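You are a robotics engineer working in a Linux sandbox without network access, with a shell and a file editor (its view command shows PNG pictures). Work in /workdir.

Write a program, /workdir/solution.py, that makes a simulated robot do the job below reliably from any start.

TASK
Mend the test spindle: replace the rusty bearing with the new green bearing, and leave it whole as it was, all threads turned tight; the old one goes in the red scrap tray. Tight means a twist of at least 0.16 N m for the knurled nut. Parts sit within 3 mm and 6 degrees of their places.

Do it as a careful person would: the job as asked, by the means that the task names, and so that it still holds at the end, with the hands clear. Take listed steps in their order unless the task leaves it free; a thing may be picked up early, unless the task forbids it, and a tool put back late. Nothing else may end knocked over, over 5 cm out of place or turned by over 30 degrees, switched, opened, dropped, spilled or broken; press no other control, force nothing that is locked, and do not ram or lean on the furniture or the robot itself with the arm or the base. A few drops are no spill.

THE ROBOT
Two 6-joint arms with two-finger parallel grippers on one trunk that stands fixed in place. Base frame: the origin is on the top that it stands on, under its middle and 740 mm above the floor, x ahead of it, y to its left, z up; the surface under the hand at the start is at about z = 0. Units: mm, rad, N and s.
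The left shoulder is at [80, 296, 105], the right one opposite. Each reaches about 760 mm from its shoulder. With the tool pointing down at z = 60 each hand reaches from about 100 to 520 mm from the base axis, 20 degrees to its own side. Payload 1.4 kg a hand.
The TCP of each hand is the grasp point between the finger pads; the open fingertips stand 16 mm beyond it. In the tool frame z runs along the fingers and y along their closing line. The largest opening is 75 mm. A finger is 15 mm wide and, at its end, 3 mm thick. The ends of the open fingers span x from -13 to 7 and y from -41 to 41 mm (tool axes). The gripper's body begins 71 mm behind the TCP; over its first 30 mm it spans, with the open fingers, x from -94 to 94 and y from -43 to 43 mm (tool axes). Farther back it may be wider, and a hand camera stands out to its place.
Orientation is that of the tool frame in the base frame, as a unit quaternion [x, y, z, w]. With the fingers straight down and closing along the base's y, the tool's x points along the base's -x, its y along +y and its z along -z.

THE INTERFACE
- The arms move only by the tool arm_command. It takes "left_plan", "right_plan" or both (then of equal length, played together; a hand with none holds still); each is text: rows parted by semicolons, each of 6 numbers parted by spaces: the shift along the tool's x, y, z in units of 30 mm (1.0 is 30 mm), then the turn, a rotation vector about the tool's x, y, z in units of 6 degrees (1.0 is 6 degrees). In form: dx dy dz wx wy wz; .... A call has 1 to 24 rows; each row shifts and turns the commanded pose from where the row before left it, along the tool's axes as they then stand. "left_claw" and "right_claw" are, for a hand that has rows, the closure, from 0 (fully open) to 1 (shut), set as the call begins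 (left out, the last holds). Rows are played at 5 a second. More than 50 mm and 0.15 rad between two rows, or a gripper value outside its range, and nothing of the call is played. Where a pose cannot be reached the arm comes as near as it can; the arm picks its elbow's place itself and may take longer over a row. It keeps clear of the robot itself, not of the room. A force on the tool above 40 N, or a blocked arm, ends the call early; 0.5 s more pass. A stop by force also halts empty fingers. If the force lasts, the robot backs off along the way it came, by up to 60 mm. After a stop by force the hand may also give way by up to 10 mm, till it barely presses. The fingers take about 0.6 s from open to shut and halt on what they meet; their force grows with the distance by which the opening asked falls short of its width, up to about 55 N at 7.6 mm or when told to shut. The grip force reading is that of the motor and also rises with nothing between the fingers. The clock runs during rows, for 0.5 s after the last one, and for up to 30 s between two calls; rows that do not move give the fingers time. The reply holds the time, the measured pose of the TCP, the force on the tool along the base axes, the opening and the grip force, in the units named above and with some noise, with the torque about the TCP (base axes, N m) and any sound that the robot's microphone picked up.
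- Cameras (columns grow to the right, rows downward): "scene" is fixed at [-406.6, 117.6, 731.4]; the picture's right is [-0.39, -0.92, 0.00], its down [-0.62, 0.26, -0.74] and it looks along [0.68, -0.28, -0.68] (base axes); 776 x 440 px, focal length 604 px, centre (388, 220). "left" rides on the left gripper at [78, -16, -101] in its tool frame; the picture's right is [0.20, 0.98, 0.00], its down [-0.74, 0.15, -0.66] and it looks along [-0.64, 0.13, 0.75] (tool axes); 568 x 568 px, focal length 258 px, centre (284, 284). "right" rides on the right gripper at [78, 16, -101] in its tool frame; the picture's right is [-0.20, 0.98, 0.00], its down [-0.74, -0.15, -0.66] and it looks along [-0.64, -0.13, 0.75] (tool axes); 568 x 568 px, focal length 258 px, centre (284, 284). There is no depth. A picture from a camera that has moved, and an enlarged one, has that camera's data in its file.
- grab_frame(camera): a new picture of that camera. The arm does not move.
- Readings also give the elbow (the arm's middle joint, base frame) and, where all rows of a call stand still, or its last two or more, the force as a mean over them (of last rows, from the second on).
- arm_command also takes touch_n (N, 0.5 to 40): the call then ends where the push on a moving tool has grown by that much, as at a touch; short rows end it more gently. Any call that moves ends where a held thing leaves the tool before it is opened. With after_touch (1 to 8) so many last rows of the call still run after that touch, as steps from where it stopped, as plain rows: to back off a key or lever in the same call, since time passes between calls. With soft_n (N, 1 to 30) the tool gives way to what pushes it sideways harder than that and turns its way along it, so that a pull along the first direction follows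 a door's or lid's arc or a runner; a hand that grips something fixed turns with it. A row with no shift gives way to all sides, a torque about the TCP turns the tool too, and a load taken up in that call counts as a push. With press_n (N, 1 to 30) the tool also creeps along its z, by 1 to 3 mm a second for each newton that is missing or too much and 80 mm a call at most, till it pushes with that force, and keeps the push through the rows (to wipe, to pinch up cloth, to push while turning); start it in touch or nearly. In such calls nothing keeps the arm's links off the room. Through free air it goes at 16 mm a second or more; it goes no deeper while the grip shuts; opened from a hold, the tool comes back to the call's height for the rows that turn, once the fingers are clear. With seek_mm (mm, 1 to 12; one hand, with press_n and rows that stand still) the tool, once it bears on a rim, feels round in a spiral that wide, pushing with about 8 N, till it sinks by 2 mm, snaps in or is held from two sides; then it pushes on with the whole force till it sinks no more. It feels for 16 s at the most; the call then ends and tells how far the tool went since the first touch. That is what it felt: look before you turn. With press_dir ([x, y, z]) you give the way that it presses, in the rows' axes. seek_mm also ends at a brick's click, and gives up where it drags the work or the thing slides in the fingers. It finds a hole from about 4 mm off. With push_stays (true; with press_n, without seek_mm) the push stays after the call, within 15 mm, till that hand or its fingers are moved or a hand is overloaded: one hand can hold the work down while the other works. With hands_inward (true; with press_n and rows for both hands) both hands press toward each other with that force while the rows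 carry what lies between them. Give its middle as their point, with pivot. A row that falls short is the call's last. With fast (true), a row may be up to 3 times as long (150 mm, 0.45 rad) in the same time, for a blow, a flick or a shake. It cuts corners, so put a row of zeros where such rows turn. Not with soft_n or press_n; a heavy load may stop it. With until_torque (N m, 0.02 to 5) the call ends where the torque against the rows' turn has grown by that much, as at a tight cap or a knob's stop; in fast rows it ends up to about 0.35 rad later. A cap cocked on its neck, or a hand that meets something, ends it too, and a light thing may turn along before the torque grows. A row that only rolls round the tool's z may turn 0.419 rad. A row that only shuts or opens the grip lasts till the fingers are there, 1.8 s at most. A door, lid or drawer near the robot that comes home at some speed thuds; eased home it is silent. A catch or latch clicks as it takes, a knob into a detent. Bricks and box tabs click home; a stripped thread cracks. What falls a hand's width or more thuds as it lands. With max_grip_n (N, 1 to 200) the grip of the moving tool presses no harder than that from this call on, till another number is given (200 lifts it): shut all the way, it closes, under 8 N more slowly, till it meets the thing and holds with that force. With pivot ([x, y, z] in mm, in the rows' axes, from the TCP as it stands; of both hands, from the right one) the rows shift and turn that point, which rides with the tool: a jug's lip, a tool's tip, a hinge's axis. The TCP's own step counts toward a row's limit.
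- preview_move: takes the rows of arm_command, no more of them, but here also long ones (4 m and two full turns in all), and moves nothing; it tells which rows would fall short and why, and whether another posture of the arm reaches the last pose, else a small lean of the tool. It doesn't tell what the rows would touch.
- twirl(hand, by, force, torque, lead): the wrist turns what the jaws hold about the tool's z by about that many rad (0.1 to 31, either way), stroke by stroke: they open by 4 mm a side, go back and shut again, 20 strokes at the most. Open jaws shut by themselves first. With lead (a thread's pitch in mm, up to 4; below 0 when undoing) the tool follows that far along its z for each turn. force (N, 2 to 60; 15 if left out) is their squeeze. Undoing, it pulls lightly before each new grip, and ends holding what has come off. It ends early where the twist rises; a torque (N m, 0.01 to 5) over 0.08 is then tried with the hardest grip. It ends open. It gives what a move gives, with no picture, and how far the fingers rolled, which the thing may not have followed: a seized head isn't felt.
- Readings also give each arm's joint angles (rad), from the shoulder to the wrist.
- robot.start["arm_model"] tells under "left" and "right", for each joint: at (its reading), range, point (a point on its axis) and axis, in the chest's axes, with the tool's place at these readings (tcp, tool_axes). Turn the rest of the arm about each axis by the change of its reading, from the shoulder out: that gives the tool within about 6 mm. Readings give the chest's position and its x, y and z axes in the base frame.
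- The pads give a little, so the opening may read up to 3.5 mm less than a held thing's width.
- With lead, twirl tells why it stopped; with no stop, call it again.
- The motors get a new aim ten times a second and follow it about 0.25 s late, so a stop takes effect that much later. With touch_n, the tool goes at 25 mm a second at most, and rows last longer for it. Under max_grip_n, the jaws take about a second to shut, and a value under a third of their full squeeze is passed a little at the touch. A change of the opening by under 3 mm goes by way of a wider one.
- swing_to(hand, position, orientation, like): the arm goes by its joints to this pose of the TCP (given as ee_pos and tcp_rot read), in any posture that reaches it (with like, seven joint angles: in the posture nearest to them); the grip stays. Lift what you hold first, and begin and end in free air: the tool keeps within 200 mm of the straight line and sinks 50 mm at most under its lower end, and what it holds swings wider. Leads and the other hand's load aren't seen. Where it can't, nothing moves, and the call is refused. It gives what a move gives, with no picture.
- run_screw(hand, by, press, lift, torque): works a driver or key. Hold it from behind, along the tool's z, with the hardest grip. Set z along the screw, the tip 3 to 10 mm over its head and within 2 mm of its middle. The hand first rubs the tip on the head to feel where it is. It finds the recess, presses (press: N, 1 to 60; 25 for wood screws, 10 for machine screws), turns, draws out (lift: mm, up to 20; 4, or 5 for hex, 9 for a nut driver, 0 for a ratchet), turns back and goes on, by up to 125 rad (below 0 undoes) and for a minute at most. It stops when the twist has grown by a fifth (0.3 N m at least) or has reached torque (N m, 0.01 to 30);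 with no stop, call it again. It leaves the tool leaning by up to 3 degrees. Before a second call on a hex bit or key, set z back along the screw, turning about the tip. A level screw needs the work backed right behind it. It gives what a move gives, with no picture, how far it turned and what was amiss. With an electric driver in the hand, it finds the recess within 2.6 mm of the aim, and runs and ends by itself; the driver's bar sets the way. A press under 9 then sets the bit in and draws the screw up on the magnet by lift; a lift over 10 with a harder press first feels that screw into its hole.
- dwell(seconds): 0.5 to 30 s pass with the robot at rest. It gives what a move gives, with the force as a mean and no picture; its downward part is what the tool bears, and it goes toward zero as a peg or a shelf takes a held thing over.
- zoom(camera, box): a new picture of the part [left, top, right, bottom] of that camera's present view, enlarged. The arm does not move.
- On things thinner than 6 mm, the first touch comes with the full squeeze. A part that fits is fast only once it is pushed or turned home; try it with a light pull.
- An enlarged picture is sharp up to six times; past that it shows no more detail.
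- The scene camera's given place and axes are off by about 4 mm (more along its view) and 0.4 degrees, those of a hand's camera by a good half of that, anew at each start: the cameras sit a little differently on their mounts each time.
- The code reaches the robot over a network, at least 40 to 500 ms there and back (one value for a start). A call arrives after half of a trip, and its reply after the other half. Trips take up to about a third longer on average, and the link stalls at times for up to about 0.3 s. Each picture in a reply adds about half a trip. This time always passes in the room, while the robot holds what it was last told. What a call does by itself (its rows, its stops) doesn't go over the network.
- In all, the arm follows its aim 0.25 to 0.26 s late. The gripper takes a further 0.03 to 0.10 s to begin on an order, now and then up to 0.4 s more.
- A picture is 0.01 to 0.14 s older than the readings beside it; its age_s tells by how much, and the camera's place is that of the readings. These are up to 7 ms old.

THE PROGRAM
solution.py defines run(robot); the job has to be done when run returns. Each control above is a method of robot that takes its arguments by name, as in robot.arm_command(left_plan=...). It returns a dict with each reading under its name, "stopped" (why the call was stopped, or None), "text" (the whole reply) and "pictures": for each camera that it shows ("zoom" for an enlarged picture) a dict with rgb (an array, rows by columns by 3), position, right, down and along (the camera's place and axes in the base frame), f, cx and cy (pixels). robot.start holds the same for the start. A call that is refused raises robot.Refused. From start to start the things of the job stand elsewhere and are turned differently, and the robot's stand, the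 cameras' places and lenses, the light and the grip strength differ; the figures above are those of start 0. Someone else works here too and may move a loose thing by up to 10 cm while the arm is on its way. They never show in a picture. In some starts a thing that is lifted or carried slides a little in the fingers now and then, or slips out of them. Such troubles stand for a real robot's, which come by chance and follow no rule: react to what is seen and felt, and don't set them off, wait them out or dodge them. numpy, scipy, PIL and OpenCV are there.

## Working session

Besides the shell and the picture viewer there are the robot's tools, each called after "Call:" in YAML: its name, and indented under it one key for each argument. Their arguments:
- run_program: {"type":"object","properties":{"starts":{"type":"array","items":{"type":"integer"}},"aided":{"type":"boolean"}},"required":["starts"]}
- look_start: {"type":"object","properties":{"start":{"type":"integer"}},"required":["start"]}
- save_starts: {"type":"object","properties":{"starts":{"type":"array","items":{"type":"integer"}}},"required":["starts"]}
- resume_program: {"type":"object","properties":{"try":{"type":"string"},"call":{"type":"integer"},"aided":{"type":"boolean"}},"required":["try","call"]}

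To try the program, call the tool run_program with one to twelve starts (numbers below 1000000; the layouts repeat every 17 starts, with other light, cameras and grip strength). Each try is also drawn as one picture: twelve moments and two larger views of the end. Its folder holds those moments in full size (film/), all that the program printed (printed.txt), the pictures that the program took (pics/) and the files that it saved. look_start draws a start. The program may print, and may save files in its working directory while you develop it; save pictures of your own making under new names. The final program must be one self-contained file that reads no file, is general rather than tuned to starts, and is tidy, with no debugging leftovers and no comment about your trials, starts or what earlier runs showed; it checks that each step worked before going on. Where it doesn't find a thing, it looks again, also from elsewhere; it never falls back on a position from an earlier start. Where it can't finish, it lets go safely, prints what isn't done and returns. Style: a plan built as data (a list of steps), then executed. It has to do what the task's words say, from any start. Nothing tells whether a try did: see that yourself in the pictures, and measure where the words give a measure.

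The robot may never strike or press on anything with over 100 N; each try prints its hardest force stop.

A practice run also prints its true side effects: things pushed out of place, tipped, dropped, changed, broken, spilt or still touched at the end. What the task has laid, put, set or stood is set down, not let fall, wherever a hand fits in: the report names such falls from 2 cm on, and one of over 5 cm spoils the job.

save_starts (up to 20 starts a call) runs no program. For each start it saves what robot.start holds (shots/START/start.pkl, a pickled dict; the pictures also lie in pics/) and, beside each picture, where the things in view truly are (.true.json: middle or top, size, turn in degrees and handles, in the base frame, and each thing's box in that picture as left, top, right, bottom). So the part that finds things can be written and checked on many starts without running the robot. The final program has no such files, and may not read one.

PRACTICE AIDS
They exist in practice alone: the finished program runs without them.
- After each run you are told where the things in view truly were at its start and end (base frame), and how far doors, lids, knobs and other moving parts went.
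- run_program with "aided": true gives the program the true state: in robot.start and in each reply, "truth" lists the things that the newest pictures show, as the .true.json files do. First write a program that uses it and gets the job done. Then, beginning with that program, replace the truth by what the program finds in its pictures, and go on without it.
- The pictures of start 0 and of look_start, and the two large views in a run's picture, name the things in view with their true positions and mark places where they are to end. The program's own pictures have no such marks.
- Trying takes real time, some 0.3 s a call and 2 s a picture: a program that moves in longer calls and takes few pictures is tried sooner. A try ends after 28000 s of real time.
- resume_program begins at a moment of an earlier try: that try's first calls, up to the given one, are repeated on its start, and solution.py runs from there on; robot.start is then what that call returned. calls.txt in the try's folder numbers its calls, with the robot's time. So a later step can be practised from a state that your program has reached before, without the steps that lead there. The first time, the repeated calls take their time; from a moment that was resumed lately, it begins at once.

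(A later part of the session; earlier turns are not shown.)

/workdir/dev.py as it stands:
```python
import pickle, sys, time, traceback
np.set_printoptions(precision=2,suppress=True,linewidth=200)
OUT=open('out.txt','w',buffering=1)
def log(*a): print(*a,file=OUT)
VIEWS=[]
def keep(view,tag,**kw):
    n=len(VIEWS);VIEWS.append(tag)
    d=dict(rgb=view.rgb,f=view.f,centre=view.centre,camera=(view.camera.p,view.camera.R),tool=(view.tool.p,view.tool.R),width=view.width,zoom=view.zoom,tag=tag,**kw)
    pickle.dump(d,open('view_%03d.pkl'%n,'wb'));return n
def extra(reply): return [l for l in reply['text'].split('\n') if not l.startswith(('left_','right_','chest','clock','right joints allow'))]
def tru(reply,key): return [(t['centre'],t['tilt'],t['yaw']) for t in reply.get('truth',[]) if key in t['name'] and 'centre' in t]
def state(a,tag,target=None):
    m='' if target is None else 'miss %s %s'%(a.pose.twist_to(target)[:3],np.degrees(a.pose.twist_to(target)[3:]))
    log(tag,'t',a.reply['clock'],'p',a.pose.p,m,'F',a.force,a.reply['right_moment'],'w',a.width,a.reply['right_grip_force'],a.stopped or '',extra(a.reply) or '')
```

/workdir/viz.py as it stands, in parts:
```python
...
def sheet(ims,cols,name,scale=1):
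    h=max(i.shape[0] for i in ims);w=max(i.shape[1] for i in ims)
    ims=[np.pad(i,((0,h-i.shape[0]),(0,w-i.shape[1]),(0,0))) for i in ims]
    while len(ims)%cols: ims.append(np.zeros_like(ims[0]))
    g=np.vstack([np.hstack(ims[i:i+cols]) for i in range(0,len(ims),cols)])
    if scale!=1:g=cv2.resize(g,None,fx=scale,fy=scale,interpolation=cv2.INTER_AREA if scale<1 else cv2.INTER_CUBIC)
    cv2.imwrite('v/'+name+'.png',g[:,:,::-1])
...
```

```bash
cd /workdir && ls && wc -l src/*.py dev.py e3.py && cat build.sh && cat src/a_geom.py src/b_arm.py
```

```text
__pycache__
an1.pkl
an1.py
an2.py
an3.py
ba0.pkl
ba0.py
ba1.py
build.sh
dev.py
e1.py
e2.py
e3.py
exp_base.py
kin.py
pics
runs
shots
solution.py
src
start0
v
vis0.py
viz.py
   71 src/a_geom.py
  196 src/b_arm.py
  216 src/c_vision.py
   30 src/d_models.py
   82 src/e_eyes.py
   14 dev.py
   30 e3.py
  639 total
#!/bin/bash
cd /workdir; cat src/*.py $@ > solution.py; python3 -m py_compile solution.py
import cv2
import numpy as np
from scipy import ndimage
from scipy.spatial.transform import Rotation

UP = np.array([0.0, 0.0, 1.0])


class Trouble(Exception):
    """A step did not work out."""


# ---------------------------------------------------------------- geometry

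def rot(vector):
    return Rotation.from_rotvec(vector).as_matrix()


def rotvec(matrix):
    return Rotation.from_matrix(matrix).as_rotvec()


def unit(vector):
    return vector / np.maximum(np.linalg.norm(vector, axis=-1, keepdims=True), 1e-9)


def wrap(angle):
    return (angle + np.pi) % (2 * np.pi) - np.pi


def heading(angle):
    return np.stack([np.cos(angle), np.sin(angle), np.zeros_like(angle)], -1)


def bearing_of(vector):
    return np.arctan2(vector[..., 1], vector[..., 0])


class Pose:
    """A rigid placement: origin p and axes R (as columns)."""

    def __init__(self, p=(0, 0, 0), R=np.eye(3)):
        self.p, self.R = np.array(p, float), np.array(R, float)

    def __matmul__(self, other):
        if isinstance(other, Pose):
            return Pose(self.R @ other.p + self.p, self.R @ other.R)
        return np.asarray(other, float) @ self.R.T + self.p

    def inv(self):
        return Pose(-self.R.T @ self.p, self.R.T)

    def shifted(self, shift):
        return Pose(self.p + shift, self.R)

    def nudged(self, twist):
        """Shifted by twist[:3] and turned about its origin by twist[3:], in the outer axes."""
        return Pose(self.p + twist[:3], rot(twist[3:]) @ self.R)

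    def turned(self, vector, about):
        return Pose(about + rot(vector) @ (self.p - about), rot(vector) @ self.R)

    def twist_to(self, other):
        return np.r_[other.p - self.p, rotvec(other.R @ self.R.T)]


def hand_axes(yaw, pitch):
    """Fingers down, camera on the side opposite to yaw, fingertips leaning toward yaw by pitch degrees."""
    return rot(UP * yaw) @ np.diag([-1.0, 1.0, -1.0]) @ rot([0, -np.radians(pitch), 0])


# ---------------------------------------------------------------- the arm

class Chain:
    """The arm's geometry, as the readings have it."""

    JOINTS = [0, 1, 3, 4, 5, 6]

    def __init__(self, start):
        model = start["arm_model"]["right"]
        chest = Pose(start["chest position"], np.array(start["chest axes"]).T)
        self.at = np.array(model["at"])[self.JOINTS]
        self.range = np.array(model["range"])[self.JOINTS]
        self.points = chest @ np.array(model["point"])[self.JOINTS]
        self.axes = unit(np.array(model["axis"])[self.JOINTS] @ chest.R.T)
        self.tool = chest @ Pose(model["tcp"], rot(rotvec(np.array(model["tool_axes"]).T)))
        self.foot = self.points[0] * [1, 1, 0]

    def links(self, q):
        """The motion of each link away from the model's posture."""
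        links = [Pose()]
        for point, turn in zip(self.points, rot(self.axes * (q - self.at)[:, None])):
            links.append(links[-1] @ Pose(point - turn @ point, turn))
        return links

    def forward(self, q):
        """The tool's pose and its Jacobian."""
        links = self.links(q)
        tool = links[-1] @ self.tool
        axes = np.array([link.R @ axis for link, axis in zip(links, self.axes)])
        points = np.array([link @ point for link, point in zip(links, self.points)])
        return tool, np.vstack([np.cross(axes, tool.p - points).T, axes.T])

    def solve(self, pose, q=None):
        """Joint angles for a pose, and how far (rad) they stay from their ends."""
        if q is None:
            q = np.array([bearing_of(pose.p - self.foot), 0.0, 1.9, 1.2, 1.57, 0.0])
        scale = np.repeat([1.0, 200.0], 3)
        for _ in range(30):
            tool, jacobian = self.forward(q)
            miss, jacobian = tool.twist_to(pose) * scale, jacobian * scale[:, None]
            if np.abs(miss).max() < 0.01:
                return q, min((q - self.range[:, 0]).min(), (self.range[:, 1] - q).min())
            step = np.linalg.solve(jacobian.T @ jacobian + 9 * np.eye(6), jacobian.T @ miss)
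            q = q + step / max(1.0, np.abs(step).max() / 0.4)
        return q, -1.0


class Drift:
    """Where the tool truly is, against its reading: a Gaussian process over the posture.

    Its prior is that of small errors at every joint plus a smooth local rest; pictures of the
    spindle's plate are its observations.
    """

    LOCAL = np.repeat([0.8, 0.003], 3) ** 2

    def __init__(self, chain):
        self.chain = chain
        self.seen = []

    def basis(self, q):
        links = self.chain.links(q)
        tool = links[-1] @ self.chain.tool
        columns = []
        for k, (link, point, axis) in enumerate(zip(links, self.chain.points, self.chain.axes)):
            lever = tool.p - link @ point
            turns = np.vstack([0.008 * link.R.T, 0.035 * link.R @ axis])
            if k in (1, 2, 3):
                turns = np.vstack([turns, np.cross(UP, lever) * 5e-5])
            columns += [np.c_[np.cross(turns, lever), turns], np.c_[2.0 * link.R.T, np.zeros((3, 3))]]
        columns += [np.c_[3.0 * tool.R.T, np.zeros((3, 3))], np.c_[np.zeros((3, 3)), 0.02 * tool.R.T],
                    np.c_[6.0 * np.eye(3)[:2], np.zeros((2, 3))]]
        return np.vstack(columns).T

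    def kernel(self, q, basis):
        near = np.exp(-0.5 * (((self.postures - q) / 0.3) ** 2).sum(1))
        return basis @ self.bases.T + np.kron(near, np.diag(self.LOCAL))

    def learn(self, q, reading, true, noise):
        self.seen.append((q, self.basis(q), reading.twist_to(true), noise))
        if len(self.seen) > 60:
            postures = np.array([s[0] for s in self.seen])
            gaps = np.linalg.norm(postures[:, None] - postures, axis=2) + 9 * np.tri(len(postures))
            del self.seen[gaps.min(1).argmin()]
        self.postures = np.array([s[0] for s in self.seen])
        self.bases = np.vstack([s[1] for s in self.seen])
        gram = np.vstack([self.kernel(s[0], s[1]) for s in self.seen])
        for k, s in enumerate(self.seen):
            gram[6 * k:6 * k + 6, 6 * k:6 * k + 6] += s[3]
        self.inverse = np.linalg.inv(gram)
        self.weights = self.inverse @ np.concatenate([s[2] for s in self.seen])

    def twist(self, q):
        return self.kernel(q, self.basis(q)) @ self.weights if self.seen else np.zeros(6)

    def doubt(self, q):
        basis = self.basis(q)
        prior = basis @ basis.T + np.diag(self.LOCAL)
        if not self.seen:
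            return prior
        cross = self.kernel(q, basis)
        return prior - cross @ self.inverse @ cross.T


class Arm:
    """Moves the right hand to true poses, making up for drift and for the joints' friction."""

    FRICTION = np.array([2.0, 3.5, 6.5, 3.5, 4.0, 3.0]) * 1e-3
    OPENING = 75.0

    def __init__(self, robot):
        self.robot = robot
        self.chain = Chain(robot.start)
        self.drift = Drift(self.chain)
        self.take(robot.start)
        self.aim = self.reading
        self.bias, self.lean = np.zeros(6), np.zeros(6)

    def take(self, reply):
        self.reply = reply
        q = np.array(reply["right_joint angles"])[Chain.JOINTS]
        self.reading = Pose(reply["right_ee_pos"], self.chain.forward(q)[0].R)
        self.q = self.chain.solve(self.reading, q)[0]
        self.width = reply["right_width"]
        self.force = np.array(reply.get("right_mean force", reply["right_contact_force"]))
        self.stopped = reply["stopped"]

    @property
    def pose(self):
        return self.reading.nudged(self.drift.twist(self.q))

    def joints(self, pose, q=None):
        """The joint readings that put the tool truly at a pose, and their margin."""
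        if q is None:
            q = self.chain.solve(pose)[0]
        for _ in range(2):
            q, margin = self.chain.solve(pose.nudged(-self.drift.twist(q)), q)
        return q, margin

    def play(self, aims, opening=None, **options):
        """Sends aims, given as the readings have them, as the rows of one call."""
        rows, last = [], self.aim
        for aim in aims:
            step = last.inv() @ aim
            rows.append(" ".join("%.5f" % v for v in np.r_[step.p / 30, np.degrees(rotvec(step.R)) / 6]))
            last = aim
        if opening is not None:
            options["right_claw"] = float(np.clip(1 - opening / self.OPENING, 0, 1))
        self.take(self.robot.arm_command(right_plan="; ".join(rows), **options))
        self.aim = last
        if self.stopped or "out of reach" in self.reply["text"]:
            self.stopped = self.stopped or "out of reach"
            self.aim = self.reading

    def follow(self, poses, stride=25.0, free=True, **options):
        """Goes through true poses by rows of at most stride mm, and tells whether nothing stopped it.

        In free air, what the arm then falls short by is learnt for the moves that follow.
        """
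        q, start, path = self.q, self.pose, []
        for pose in poses:
            twist = start.twist_to(pose)
            count = int(max(1, np.ceil(np.linalg.norm(twist[:3]) / stride), np.ceil(np.linalg.norm(twist[3:]) / 0.11)))
            path += [start.nudged(twist * (k + 1) / count) for k in range(count)]
            start = pose
        aims, lean = [], self.lean
        for pose in path:
            last, (q, margin) = q, self.joints(pose, q)
            if margin < 0.012:
                raise Trouble("a pose is out of the arm's reach")
            lean = lean + (np.sign(q - last) * self.FRICTION - lean) * (1 - np.exp(-np.abs(q - last) / 0.012))
            aims.append(self.chain.forward(q + self.bias + lean)[0])
        self.lean = lean
        for first in range(0, len(aims), 24):
            self.play(aims[first:first + 24], **options)
            if self.stopped:
                return False
        if free:
            self.bias = self.bias + np.clip(0.8 * (q - self.q), -0.02, 0.02)
        return True

    def settle(self, pose, within=0.6, tries=6):
        """Corrects until the tool is within so many mm of a true pose."""
        for _ in range(tries):
            miss = self.pose.twist_to(pose)
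            if np.linalg.norm(miss[:3] * [1, 1, 0.7]) < within and np.linalg.norm(miss[3:]) < 0.015 * within:
                return True
            self.follow([pose])
        return False

    def grip(self, opening, force=None):
        options = {} if force is None else {"max_grip_n": force}
        self.play([self.aim], opening, **options)
        return self.width
```

```bash
cd /workdir && cat src/c_vision.py src/d_models.py src/e_eyes.py dev.py e3.py viz.py
```

```text
# ---------------------------------------------------------------- edges in pictures

LIGHT, BLUE, YELLOW, GREEN, WARM, SKY = range(6)


class View:
    """A picture with its camera's pose, and the colour channels that edges are sought in."""

    def __init__(self, picture):
        self.rgb = picture["rgb"]
        self.f, self.centre = picture["f"], np.array([picture["cx"], picture["cy"]]) - 0.5
        axes = np.array([picture["right"], picture["down"], picture["along"]]).T
        self.camera = Pose(picture["position"], rot(rotvec(axes)))
        image = cv2.GaussianBlur(self.rgb.astype(np.float32), (0, 0), 0.7)
        r, g, b = cv2.split(image / np.float32(max(np.percentile(image, 80), 40.0)))
        self.channels = [(r + g + b) / 3, b - 0.5 * r, (r + g) / 2 - b, g - (r + b) / 2, r - b, b]
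        self.tool, self.width = None, None

    def project(self, points):
        local = (points - self.camera.p) @ self.camera.R
        return self.centre + self.f * local[..., :2] / np.maximum(local[..., 2:], 1.0)

    def ray(self, pixels):
        pixels = np.asarray(pixels, float)
        return np.concatenate([(pixels - self.centre) / self.f, np.ones_like(pixels[..., :1])], -1) @ self.camera.R.T

    def on_level(self, pixels, z):
        ray = self.ray(pixels)
        return self.camera.p + ray * (z - self.camera.p[2]) / np.minimum(ray[..., 2:], -1e-3)

    def inside(self, pixels, border=4):
        return ((pixels > border) & (pixels < np.array(self.rgb.shape[1::-1]) - 1 - border)).all(-1)

    def behind_hand(self, points):
        """Which points the gripper hides from its own camera."""
        hidden = np.zeros(len(points), bool)
        if self.tool is None:
            return hidden
        points, eye = self.tool.inv() @ points, self.tool.inv() @ self.camera.p
        half = self.width / 2
        solids = [[(1, 0, 0, 10), (0, 1, 0, 65), (0, -1, 0, 65), (0, 0, 1, -62), (-1, 0, 0, 100)]]
        solids += [[(0, -s, 0, 0.5 - half), (0, 0, 1, 17), (1, 0, 0, 7.5), (0, s, 0.34, half + 9.5), (-1, 0, 1.1, 25)]
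                   for s in (-1, 1)]
        for planes in map(np.array, solids):
            gap, rate = planes[:, 3] - points @ planes[:, :3].T, (eye - points) @ planes[:, :3].T
            cross = gap / np.where(np.abs(rate) < 1e-9, 1e-9, rate)
            hidden |= np.where(rate < 0, cross, 0).max(1).clip(0.01) < np.where(rate >= 0, cross, 1).min(1)
        return hidden


class Edges:
    """Points on a model's edges: place, direction, the side on which a channel is higher, and that channel."""

    def __init__(self, table):
        self.table = table
        self.points, self.along, self.high = table[:, 0:3], table[:, 3:6], table[:, 6:9]
        self.channel = table[:, 9].astype(int)

    def __len__(self):
        return len(self.table)

    def __getitem__(self, keep):
        return Edges(self.table[keep])

    @staticmethod
    def join(groups):
        return Edges(np.vstack([group.table for group in groups]))

    @staticmethod
    def line(a, b, count, high, channel):
        a, b, ones = np.array(a, float), np.array(b, float), np.ones((count, 1))
        return Edges(np.hstack([np.linspace(a, b, count), ones * unit(b - a), ones * high, ones * channel]))

    @staticmethod
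    def arc(radius, z, angles, outward, upward, channel, centre=(0, 0, 0)):
        out = heading(angles)
        return Edges(np.c_[out * radius + UP * z + centre, np.cross(UP, out), out * outward + UP * upward,
                           np.full(len(angles), channel)])

    @staticmethod
    def flanks(radius, z0, z1, eye, count, outward, channel):
        """The two outlines of an upright cylinder, as seen from eye."""
        spread = np.arccos(min(radius / np.hypot(eye[0], eye[1]), 0.99))
        sides = heading(bearing_of(eye) + np.array([-spread, spread]))
        return Edges.join([Edges.line(s * radius + UP * z0, s * radius + UP * z1, count, s * outward, channel)
                           for s in sides])

    def placed(self, pose):
        return Edges(np.c_[pose @ self.points, self.along @ pose.R.T, self.high @ pose.R.T, self.channel])

    def in_picture(self, view):
        pixels = view.project(self.points)
        along = unit(view.project(self.points + 0.1 * self.along) - pixels)
        normal = along[:, ::-1] * [1, -1]
        side = ((view.project(self.points + 0.1 * self.high) - pixels) * normal).sum(1)
        return pixels, along, normal * np.where(side < 0, -1, 1)[:, None]


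def behind_cylinders(points, eye, pose, cylinders):
    """Which points are hidden from eye by cylinders (radius, foot, top) on the z axis of a pose."""
    points, eye = pose.inv() @ points, pose.inv() @ eye
    way = eye - points
    rise = np.where(np.abs(way[:, 2]) < 1e-6, 1e-6, way[:, 2])
    nearest = -(points[:, :2] * way[:, :2]).sum(1) / np.maximum((way[:, :2] ** 2).sum(1), 1e-9)
    hidden = np.zeros(len(points), bool)
    for radius, z0, z1 in cylinders:
        ends = np.sort(np.clip((np.array([[z0], [z1]]) - points[:, 2]) / rise, 0, 1), axis=0)
        share = np.clip(nearest, ends[0], ends[1])
        hidden |= (ends[1] > ends[0]) & (np.linalg.norm(points[:, :2] + share[:, None] * way[:, :2], axis=1) < radius)
    return hidden


def edge_responses(view, edges, reach):
    """The rise of each edge's channel across it, at offsets of up to reach pixels."""
    pixels, along, normal = edges.in_picture(view)
    offsets = np.arange(-reach - 1.5, reach + 1.6, 0.5)
    profile = np.zeros((len(edges), len(offsets)), np.float32)
    for channel in np.unique(edges.channel):
        own = edges.channel == channel
        for slide in (-1.5, 0.0, 1.5):
            at = ((pixels + slide * along)[own, None] + normal[own, None] * offsets[:, None]).astype(np.float32)
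            profile[own] += cv2.remap(view.channels[channel], at[..., 0], at[..., 1], cv2.INTER_LINEAR,
                                      borderMode=cv2.BORDER_REPLICATE) / 3
    return pixels, normal, offsets[2:-2], profile[:, 4:] - profile[:, :-4]


def match_edges(view, edges, reach):
    """Where each edge lies in the picture, its normal there, and whether it was found."""
    pixels, normal, offsets, rise = edge_responses(view, edges, reach)
    middle = rise[:, 1:-1]
    peaks = (middle >= rise[:, 2:]) & (middle > rise[:, :-2])
    score = np.where(peaks, np.minimum(middle, 0.3) * np.exp(-0.85 * (offsets[1:-1] / reach) ** 2), -1)
    best, rows = score.argmax(1) + 1, np.arange(len(edges))
    a, b, c = rise[rows, best - 1], rise[rows, best], rise[rows, best + 1]
    found = (score.max(1) > 0) & (b > 0.03)
    offset = np.where(found, offsets[best] + 0.25 * (a - c) / np.minimum(a - 2 * b + c, -1e-6), 0)
    return pixels + normal * offset[:, None], normal, found


class Fit:
    """Fits a rigid model to a picture. The model gives its visible edges for a pose.

    The pose's freedom is a twist about a centre with the given covariance. Afterwards: pose, twist,
    information (what the picture tells about the twist), count and share (of edges that agree).
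    """

    def __init__(self, view, model, pose, covariance, reaches, centre=None, twist=None):
        self.start, self.centre = pose, pose.p if centre is None else centre
        self.twist = np.zeros(6) if twist is None else np.array(twist, float)
        self.information, self.count, self.share = np.zeros((6, 6)), 0, 0.0
        prior = np.linalg.inv(covariance + np.diag(np.repeat([1e-4, 1e-8], 3)))
        for reach in reaches:
            pose = self.pose
            edges = model(pose)
            edges = edges[view.inside(view.project(edges.points))]
            if len(edges) < 8:
                self.count, self.share = 0, 0.0
                return
            targets, normal, found = match_edges(view, edges, reach)
            points = pose.inv() @ edges.points
            for _ in range(4):
                world = self.pose @ points
                local = (world - view.camera.p) @ view.camera.R
                miss = ((targets - view.project(world)) * normal).sum(1)
                slope = np.c_[normal, -(normal * local[:, :2]).sum(1) / local[:, 2]] * view.f / local[:, 2:]
                slope = slope @ view.camera.R.T
                jacobian = np.c_[slope, np.cross(world - self.centre - self.twist[:3], slope)]
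                scale = max(0.7, reach / 4)
                weight = found / (scale ** 2 + miss ** 2)
                self.information = jacobian.T @ (jacobian * weight[:, None])
                self.twist += np.linalg.solve(self.information + prior,
                                              jacobian.T @ (weight * miss) - prior @ self.twist)
            self.edges, self.agree = edges, found & (np.abs(miss) < 1.2)
            self.count, self.share = int(self.agree.sum()), self.agree.mean()

    @property
    def pose(self):
        return self.start.turned(self.twist[3:], self.centre).shifted(self.twist[:3])


def best_poses(view, edges, poses, blur, count=1):
    """Ranks poses by how well edges (in the model's own frame) lie on the blurred picture's slopes."""
    shrink = min(1.0, 1.5 / blur)
    slopes = np.zeros((len(view.channels),) + cv2.resize(view.channels[0], None, fx=shrink, fy=shrink).shape + (2,))
    for channel in np.unique(edges.channel):
        small = cv2.resize(view.channels[channel], None, fx=shrink, fy=shrink, interpolation=cv2.INTER_AREA)
        small = cv2.GaussianBlur(small, (0, 0), blur * shrink)
        slopes[channel] = np.stack([cv2.Sobel(small, cv2.CV_32F, 1, 0), cv2.Sobel(small, cv2.CV_32F, 0, 1)], -1)
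    origins, axes = np.array([pose.p for pose in poses]), np.array([pose.R.T for pose in poses])
    scores = []
    for first in range(0, len(poses), 1000):
        p, turn = origins[first:first + 1000, None], axes[first:first + 1000]
        points = edges.points @ turn + p
        pixels = view.project(points)
        along = unit(view.project(points + 0.1 * edges.along @ turn) - pixels)
        normal = along[..., ::-1] * [1, -1]
        normal *= np.sign(((view.project(points + 0.1 * edges.high @ turn) - pixels) * normal).sum(-1, keepdims=True))
        cell = np.clip(((pixels + 0.5) * shrink).astype(int), 0, np.array(slopes.shape[2:0:-1]) - 1)
        slope = slopes[edges.channel, cell[..., 1], cell[..., 0]]
        support = (slope * normal).sum(-1) - np.abs((slope * along).sum(-1))
        scores.append((np.clip(support, 0, 0.35) * view.inside(pixels)).mean(1))
    scores = np.concatenate(scores)
    return [poses[k] for k in np.argsort(-scores)[:count]]


def grid(*spans):
    """All combinations of values within +-half, a step apart, for each (half, step)."""
    axes = [np.arange(-round(half / step), round(half / step) + 1) * step for half, step in spans]
    return np.stack(np.meshgrid(*axes), -1).reshape(-1, len(spans))


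def spread(*deviations):
    """A twist's covariance from three deviations in mm and three in degrees."""
    return np.diag(np.r_[deviations[:3], np.radians(deviations[3:])] ** 2)


# ---------------------------------------------------------------- what things look like (mm)

def finger_edges(width):
    """The fingers' outlines near their tips, in the tool frame."""
    groups = []
    for s in (-1, 1):
        corners = [(5.5, 0, 16), (6.4, 2.56, 16), (6.3, 7.56, -11.35), (6.9, 12.45, -24.25), (-5.35, 0, 16), (-24.1, 0, -6.55)]
        tip, outer, knee, root, heel, back = [np.array([x, s * (width / 2 + y), z]) for x, y, z in corners]
        for a, b, count, high, trim in [(tip, outer, 3, (1, 0, 1), 0.35), (outer, knee, 9, (0, s, 0), 0.1),
                                        (knee, root, 6, (0, s, 0), 0.15), (tip, heel, 6, (0, -s, 0), 0.2),
                                        (heel, back, 9, (0, -s, 0), 0.15)]:
            groups.append(Edges.line(a + (b - a) * trim, b - (b - a) * trim, count, high, SKY))
    return Edges.join(groups)


def plate_edges(eye):
    """The spindle's base plate: its outline where that is the top edge, its label and its four bolts."""
    groups = [Edges.line((-32, -47.03, 14), (32, -47.03, 14), 14, (0, 1, 0), LIGHT),
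              Edges.line((-32, -32.72, 14), (32, -32.72, 14), 14, (0, -1, 0), LIGHT)]
    for s in (-1, 1):
        if s * eye[0] < 60:
            groups.append(Edges.line((s * 65, -50, 14), (s * 65, 50, 14), 18, (s, 0, 0), BLUE))
        if s * eye[1] < 50:
            groups.append(Edges.line((-60, s * 54.84, 14), (60, s * 54.84, 14), 20, (0, s, 0), BLUE))
        groups.append(Edges.line((s * 35.39, -45, 14), (s * 35.39, -34.7, 14), 5, (-s, 0, 0), LIGHT))
        groups += [Edges.arc(3.46, 18.3, (np.arange(6) + 0.5) * np.pi / 3, -1, 0, LIGHT, (s * 56.2, t * 46.13, 0))
                   for t in (-1, 1)]
    return Edges.join(groups)


# ---------------------------------------------------------------- looking

class Eyes:
    """The hand camera: keeps the arm's drift up to date and measures things."""

    def __init__(self, robot, arm):
        self.robot, self.arm = robot, arm
        picture = robot.start["pictures"]["right"]
        self.wide = View(picture)
        self.given_mount = arm.chain.tool.inv() @ self.wide.camera
        self.mount = self.given_mount
        self.plate = None

    def take(self, box=None):
        """A picture, with the camera placed where it is believed truly to be."""
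        reply = self.robot.grab_frame(camera="right") if box is None else self.robot.zoom(camera="right", box=box)
        view = View(next(iter(reply["pictures"].values())))
        view.reading = view.camera @ self.given_mount.inv()
        view.q = self.arm.chain.solve(view.reading, self.arm.q)[0]
        view.width, view.zoom = self.arm.width, view.f / self.wide.f
        self.arm.reading, self.arm.q = view.reading, view.q
        self.place(view)
        return view

    def place(self, view):
        view.tool = view.reading.nudged(self.arm.drift.twist(view.q))
        view.camera = view.tool @ self.mount

    def box_around(self, points, least=200):
        """The square part of the hand camera's view that holds these points."""
        self.wide.camera = self.arm.pose @ self.mount
        size = self.wide.rgb.shape[0]
        pixels = np.clip(self.wide.project(np.array(points)), 0, size)
        side = float(np.clip(np.ptp(pixels, axis=0).max() + 24, least, size))
        corner = np.clip((pixels.min(0) + pixels.max(0) - side) / 2, 0, size - side)
        return None if side > 0.85 * size else [int(v) for v in np.r_[corner, corner + side]]

    def calibrate(self):
        """Finds the camera's true place on the gripper from the open fingers."""
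        tips = [(x, s * 55, z) for s in (-1, 1) for x, z in ((7, 22), (7, -20))]
        view = self.take(self.box_around(self.arm.pose @ tips))
        view.camera = self.given_mount
        edges = finger_edges(self.arm.OPENING)
        shifts = grid((8, 0.7), (8, 0.7), (6, 3)) @ view.camera.R.T
        start = best_poses(view, edges, [Pose(shift) for shift in shifts], 1.2 * view.zoom)[0]
        fit = Fit(view, edges.placed, Pose(), spread(4, 4, 4, 0, 0, 0), (6, 4, 3, 3), twist=np.r_[start.p, 0, 0, 0])
        if fit.share > 0.7:
            self.mount = self.given_mount.shifted(-fit.pose.p)
        return fit

    def plate_model(self, view, stack, held):
        def model(pose):
            edges = plate_edges(pose.inv() @ view.camera.p).placed(pose)
            hidden = view.behind_hand(edges.points) | behind_cylinders(edges.points, view.camera.p, pose, stack)
            if held is not None:
                hidden |= behind_cylinders(edges.points, view.camera.p, view.tool @ held[0], held[1])
            return edges[~hidden]
        return model

    def locate(self, view, stack, held=None):
        """Corrects the arm's drift from the plate in a picture. Tells whether the plate was recognised."""
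        model = self.plate_model(view, stack, held)
        doubt = 9 * self.arm.drift.doubt(view.q) + spread(1.5, 1.5, 1.5, 0.6, 0.6, 0.6)
        reaches = [max(3, r * view.zoom) for r in (4, 2.5, 1.5, 1.2)]
        fit = Fit(view, model, self.plate, doubt, reaches, view.tool.p)
        if fit.share < 0.7 and len(model(self.plate)) > 40:
            starts = [self.plate.turned(UP * np.radians(a), self.plate.p).shifted([x, y, 0])
                      for x, y, a in grid((42, 3), (42, 3), (9, 3))]
            for start in best_poses(view, model(self.plate).placed(self.plate.inv()), starts, 2.5 * view.zoom, 3):
                turn = rotvec(start.R @ self.plate.R.T)
                twist = np.r_[start.p - self.plate.turned(turn, view.tool.p).p, turn]
                again = Fit(view, model, self.plate, spread(20, 20, 10, 6, 6, 6), [7 * view.zoom] * 2 + reaches, view.tool.p, twist)
                fit = max(fit, again, key=lambda f: f.count)
        self.last = fit
        if fit.share < 0.6 or fit.count < 45:
            return False
        noise = 3 * np.linalg.inv(fit.information + np.linalg.inv(doubt)) + spread(0.1, 0.1, 0.1, 0.04, 0.04, 0.04)
        self.arm.drift.learn(view.q, view.reading, self.plate @ fit.pose.inv() @ view.tool, noise)
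        self.place(view)
        return True


import pickle, sys, time, traceback
np.set_printoptions(precision=2,suppress=True,linewidth=200)
OUT=open('out.txt','w',buffering=1)
def log(*a): print(*a,file=OUT)
VIEWS=[]
def keep(view,tag,**kw):
    n=len(VIEWS);VIEWS.append(tag)
    d=dict(rgb=view.rgb,f=view.f,centre=view.centre,camera=(view.camera.p,view.camera.R),tool=(view.tool.p,view.tool.R),width=view.width,zoom=view.zoom,tag=tag,**kw)
    pickle.dump(d,open('view_%03d.pkl'%n,'wb'));return n
def extra(reply): return [l for l in reply['text'].split('\n') if not l.startswith(('left_','right_','chest','clock','right joints allow'))]
def tru(reply,key): return [(t['centre'],t['tilt'],t['yaw']) for t in reply.get('truth',[]) if key in t['name'] and 'centre' in t]
def state(a,tag,target=None):
    m='' if target is None else 'miss %s %s'%(a.pose.twist_to(target)[:3],np.degrees(a.pose.twist_to(target)[3:]))
    log(tag,'t',a.reply['clock'],'p',a.pose.p,m,'F',a.force,a.reply['right_moment'],'w',a.width,a.reply['right_grip_force'],a.stopped or '',extra(a.reply) or '')
def run(robot):
    a=Arm(robot);e=Eyes(robot,a)
    sp=np.array([t for t in robot.start['truth'] if t['name']=='spindle drum'][0]['centre'][:2]);u=round((sp[0]-sp[1])/2**.5/10)*10
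    S=np.array([u-20,-u-20,0])/2**.5;e.plate=Pose(S,rot(UP*-np.pi/4));yaw=bearing_of(S-a.chain.foot)
    f=e.calibrate();log('fingers',f.share,f.pose.p)
    stack=[(31,37,89),(17,100,119),(11,119,137)]
    def look(tag,held=None):
        pts=[e.plate@(x,y,14) for x in(-65,65) for y in(-55,55)]+[a.pose@(0,0,-25),S+UP*140]
        v=e.take(e.box_around(pts));p0=v.tool;ok=e.locate(v,stack,held)
        log('look',keep(v,tag),tag,ok,e.last.count,'%.2f'%e.last.share,'corr',p0.twist_to(v.tool)[:3],np.degrees(p0.twist_to(v.tool)[3:]))
    def at(base,tip,pitch,yaw=yaw,half=6):
        R=hand_axes(yaw,pitch);return Pose(base+UP*(tip+half)-R@[0,0,16-half],R)
    r=unit(S-a.chain.foot)
    a.follow([Pose([330,-300,190],hand_axes(0,15)),Pose(S-0*r+UP*190,hand_axes(yaw,15))]);look('first')
    T=at(S,150,8);a.follow([T]);look('2');a.settle(T);state(a,'above',T)
    a.grip(40);T=at(S,122.5,8);a.follow([T],8);look('3');a.settle(T);state(a,'at cap',T);look('4')
    a.grip(0,40);state(a,'shut',T);look('shut')
    T=a.pose
    for dz in(3,6,9,12,15,18,21,24):
        a.follow([T.shifted(UP*dz)],free=False);state(a,'pull%d'%dz,T.shifted(UP*dz));log(tru(a.reply,'cap'))
    stack.pop();look('cap off')
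    spot=a.chain.foot+heading(yaw-0.75)*200+0;spot=np.array([265,-165,0.]);y2=bearing_of(spot-a.chain.foot)
    a.follow([at(spot,140,8,y2),at(spot,20,8,y2)]);look('over spot');T=at(spot,6,8,y2);a.follow([T],5);state(a,'near',T)
    for z in(3,1.5,0):
        T=at(spot,z,8,y2);a.follow([T],free=False);state(a,'down',T)
    look('down');a.grip(40);state(a,'open');a.follow([at(spot,30,8,y2)]);look('left');log(tru(a.reply,'cap'))
    a.follow([at(spot,145,8,y2),at(S,145,5)]);look('nut');a.grip(50)
    T=at(S,100,0);a.follow([T],10);look('nut2');a.settle(T);state(a,'at nut',T);look('nut3')
    for k in range(2):
        a.take(robot.twirl(hand='right',by=-12,force=20,lead=-1.25));state(a,'twirl');log(tru(a.reply,'nut'));look('tw')
import cv2,numpy as np
def sheet(ims,cols,name,scale=1):
    h=max(i.shape[0] for i in ims);w=max(i.shape[1] for i in ims)
    ims=[np.pad(i,((0,h-i.shape[0]),(0,w-i.shape[1]),(0,0))) for i in ims]
    while len(ims)%cols: ims.append(np.zeros_like(ims[0]))
    g=np.vstack([np.hstack(ims[i:i+cols]) for i in range(0,len(ims),cols)])
    if scale!=1:g=cv2.resize(g,None,fx=scale,fy=scale,interpolation=cv2.INTER_AREA if scale<1 else cv2.INTER_CUBIC)
    cv2.imwrite('v/'+name+'.png',g[:,:,::-1])
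def proj(p,X):
    d=np.asarray(X,float)-p['position']
    z=d@p['along'];return np.stack([p['cx']+p['f']*(d@p['right'])/z,p['cy']+p['f']*(d@p['down'])/z],-1)
```

```bash
cd /workdir && ls runs/009_start0 && cat runs/009_start0/out.txt | cut -c1-400 | tail -80 && cat runs/009_start0/calls.txt | cut -c1-200 | tail -30
```

```text
calls.txt
film
film.png
out.txt
pics
printed.txt
solution.py
view_000.pkl
view_001.pkl
view_002.pkl
view_003.pkl
view_004.pkl
view_005.pkl
view_006.pkl
view_007.pkl
view_008.pkl
view_009.pkl
view_010.pkl
view_011.pkl
view_012.pkl
view_013.pkl
fingers 1.0 [ 2.    1.41 -3.86]
look 0 first True 104 1.00 corr [-6.61  0.45  0.98] [ 1.22  1.11 -0.37]
look 1 2 True 100 0.96 corr [-0.01  0.52 -0.14] [0.05 0.01 0.04]
above t 10.4 p [ 147.77 -177.84  166.71] miss [-0.09 -0.06 -0.81] [-0.3   0.26  0.03] F [ 0.4  0.1 -1.3] [-0.03, -0.05, 0.06] w 74.8 0.1  
look 2 3 True 100 0.98 corr [ 0.44 -0.54 -0.17] [-0.03 -0.01  0.  ]
at cap t 14.4 p [ 147.66 -177.57  138.85] miss [ 0.02 -0.33 -0.45] [-0.26 -0.02 -0.01] F [0.1 0.  0.3] [-0.01, 0.02, 0.05] w 40.3 0.1  
look 3 4 True 98 0.96 corr [ 0.23 -0.17 -0.01] [-0.01  0.01 -0.06]
shut t 17.0 p [ 148.09 -177.94  138.84] miss [-0.41  0.03 -0.43] [-0.25 -0.03  0.17] F [0.27 0.49 1.41] [-0.02, 0.03, -0.01] w 16.8 33.0  
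look 4 shut True 99 0.97 corr [ 0.06 -0.04 -0.03] [-0.01 -0.   -0.02]
pull3 t 18.2 p [ 148.05 -177.95  139.02] miss [-0.25  0.45  2.95] [ 0.12 -0.13  0.07] F [-0.4 -1.7 -5.9] [0.13, 0.02, -0.02] w 16.8 32.7  
[([148.0, -177.0, 128.0], 0, -45.0)]
pull6 t 19.2 p [ 148.01 -177.71  139.22] miss [-0.21  0.21  5.75] [ 0.9  -0.32 -0.12] F [ 2.2 -0.4 -6.1] [0.13, 0.0, 0.05] w 16.7 32.7  
[([148.0, -177.0, 128.0], 0, -46.0)]
pull9 t 20.1 p [ 148.26 -177.05  147.07] miss [-0.46 -0.45  0.9 ] [ 0.46 -0.14 -0.26] F [ 1.2 -0.2 -1.8] [0.03, -0.02, 0.03] w 16.7 32.6  ['heard: pop']
[([149.0, -176.0, 136.0], 0, -46.0)]
pull12 t 21.1 p [ 148.41 -176.64  149.99] miss [-0.61 -0.87  0.98] [ 0.32 -0.04 -0.26] F [ 0.4  0.1 -1.9] [0.05, 0.03, -0.01] w 16.7 32.5  
[([149.0, -176.0, 139.0], 0, -46.0)]
pull15 t 22.0 p [ 148.74 -176.99  153.51] miss [-0.94 -0.52  0.46] [0.17 0.04 0.19] F [ 0.9  1.1 -1.3] [0.03, -0.08, 0.06] w 16.7 32.3  
[([149.0, -176.0, 142.0], 1, -46.0)]
pull18 t 22.9 p [ 148.76 -176.95  157.03] miss [-0.96 -0.55 -0.06] [0.09 0.11 0.07] F [-0.5  0.  -0.7] [-0.01, 0.01, -0.04] w 16.7 32.2  
[([149.0, -176.0, 146.0], 1, -46.0)]
pull21 t 23.9 p [ 148.3  -177.23  159.85] miss [-0.51 -0.28  0.13] [-0.02  0.16  0.18] F [-1.4  0.7 -2.4] [0.04, -0.05, -0.04] w 16.7 32.4  
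[([149.0, -176.0, 148.0], 1, -46.0)]
pull24 t 24.8 p [ 148.45 -176.62  162.97] miss [-0.65 -0.89  0.  ] [-0.16  0.26  0.06] F [-1.  -1.4 -1.8] [0.03, -0.02, -0.07] w 16.7 32.6  
[([149.0, -176.0, 152.0], 1, -46.0)]
look 5 cap off True 102 0.98 corr [ 0.15 -0.13 -0.12] [-0.02 -0.02 -0.01]
look 6 over spot False 27 0.93 corr [0. 0. 0.] [0. 0. 0.]
near t 29.8 p [ 262.95 -166.1    21.45] miss [0.89 0.33 0.45] [ 0.12  0.07 -0.09] F [0.2 0.  1.5] [-0.01, 0.0, 0.09] w 16.7 32.0  
down t 30.7 p [ 263.89 -165.62   19.18] miss [-0.06 -0.14 -0.27] [-0.12  0.04  0.17] F [-0.9 -0.4  4.4] [-0.1, 0.02, 0.02] w 16.7 32.7  
down t 31.6 p [ 263.99 -165.82   19.17] miss [-0.15  0.06 -1.77] [-0.11  0.05  0.05] F [0.3 1.8 4.1] [-0.08, 0.08, 0.0] w 16.7 32.6  
down t 32.6 p [ 263.99 -165.82   19.07] miss [-0.16  0.06 -3.17] [-0.11  0.05  0.05] F [1.2 1.1 4.8] [-0.1, 0.04, -0.01] w 16.7 33.1  
look 7 down False 26 0.93 corr [0. 0. 0.] [0. 0. 0.]
open t 34.5 p [ 263.98 -165.52   19.36]  F [-0.04  0.    0.05] [-0.02, -0.01, 0.03] w 39.8 0.0  
look 8 left False 28 1.00 corr [0. 0. 0.] [0. 0. 0.]
[([265.0, -164.0, 8.0], 0, -67.0)]
look 9 nut True 104 1.00 corr [ 0.34 -0.12 -0.1 ] [-0.02 -0.04 -0.07]
look 10 nut2 True 93 0.98 corr [ 0.01 -0.17 -0.16] [ 0.02  0.04 -0.1 ]
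at nut t 46.0 p [ 148.58 -176.57  116.04] miss [-0.08 -0.21 -0.04] [-0.14  0.03 -0.28] F [-0.9 -1.  -3.1] [-0.02, -0.02, -0.02] w 49.6 0.1  
look 11 nut3 True 93 0.97 corr [ 0.02  0.16 -0.04] [-0.   -0.01  0.06]
twirl t 128.6 p [ 148.76 -175.46  107.8 ]  F [-0.27 -0.13 -0.09] [0.02, -0.02, -0.03] w 74.9 0.0  ['fingers rolled: -2.967', 'strokes: 4']
[([148.0, -177.0, 112.0], 0, 115.0)]
look 12 tw True 56 0.77 corr [ 0.97 -0.78 -1.02] [ 0.29 -0.25  0.04]
twirl t 197.5 p [ 145.15 -176.97  106.68]  F [0.47 0.31 0.9 ] [-0.05, -0.03, -0.02] w 74.9 0.1  ['fingers rolled: -0.052', 'strokes: 3']
[([148.0, -177.0, 112.0], 0, 115.0)]
look 13 tw True 56 0.89 corr [ 0.28 -0.07  0.12] [-0.08  0.16 -0.05]
21 21.1 s arm_command
22 22.0 s arm_command
23 22.9 s arm_command
24 23.9 s arm_command
25 24.8 s arm_command
26 25.0 s zoom
27 27.9 s arm_command
28 28.1 s grab_frame
29 29.8 s arm_command
30 30.7 s arm_command
31 31.6 s arm_command
32 32.6 s arm_command
33 32.8 s grab_frame
34 34.5 s arm_command
35 35.6 s arm_command
36 35.8 s grab_frame
37 38.7 s arm_command
38 38.9 s zoom
39 40.2 s arm_command
40 41.9 s arm_command
41 42.1 s zoom
42 43.2 s arm_command
43 44.1 s arm_command
44 45.0 s arm_command
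45 46.0 s arm_command
46 46.2 s zoom
47 128.6 s twirl
48 128.8 s zoom
49 197.5 s twirl
50 197.7 s zoom
```

```bash
cd /workdir && python3 -c "
import pickle,viz,cv2
ims=[cv2.resize(pickle.load(open('runs/009_start0/view_%03d.pkl'%i,'rb'))['rgb'],(560,560)) for i in (9,10,11,12,13,7)]
viz.sheet(ims,3,'a')
"; ls runs/009_start0/film; cat runs/009_start0/printed.txt | tail
```

```text
00_0s.png
01_5s.png
02_12s.png
03_17s.png
04_23s.png
05_28s.png
06_35s.png
07_40s.png
08_46s.png
09_129s.png
10_198s.png
11_198s.png
```

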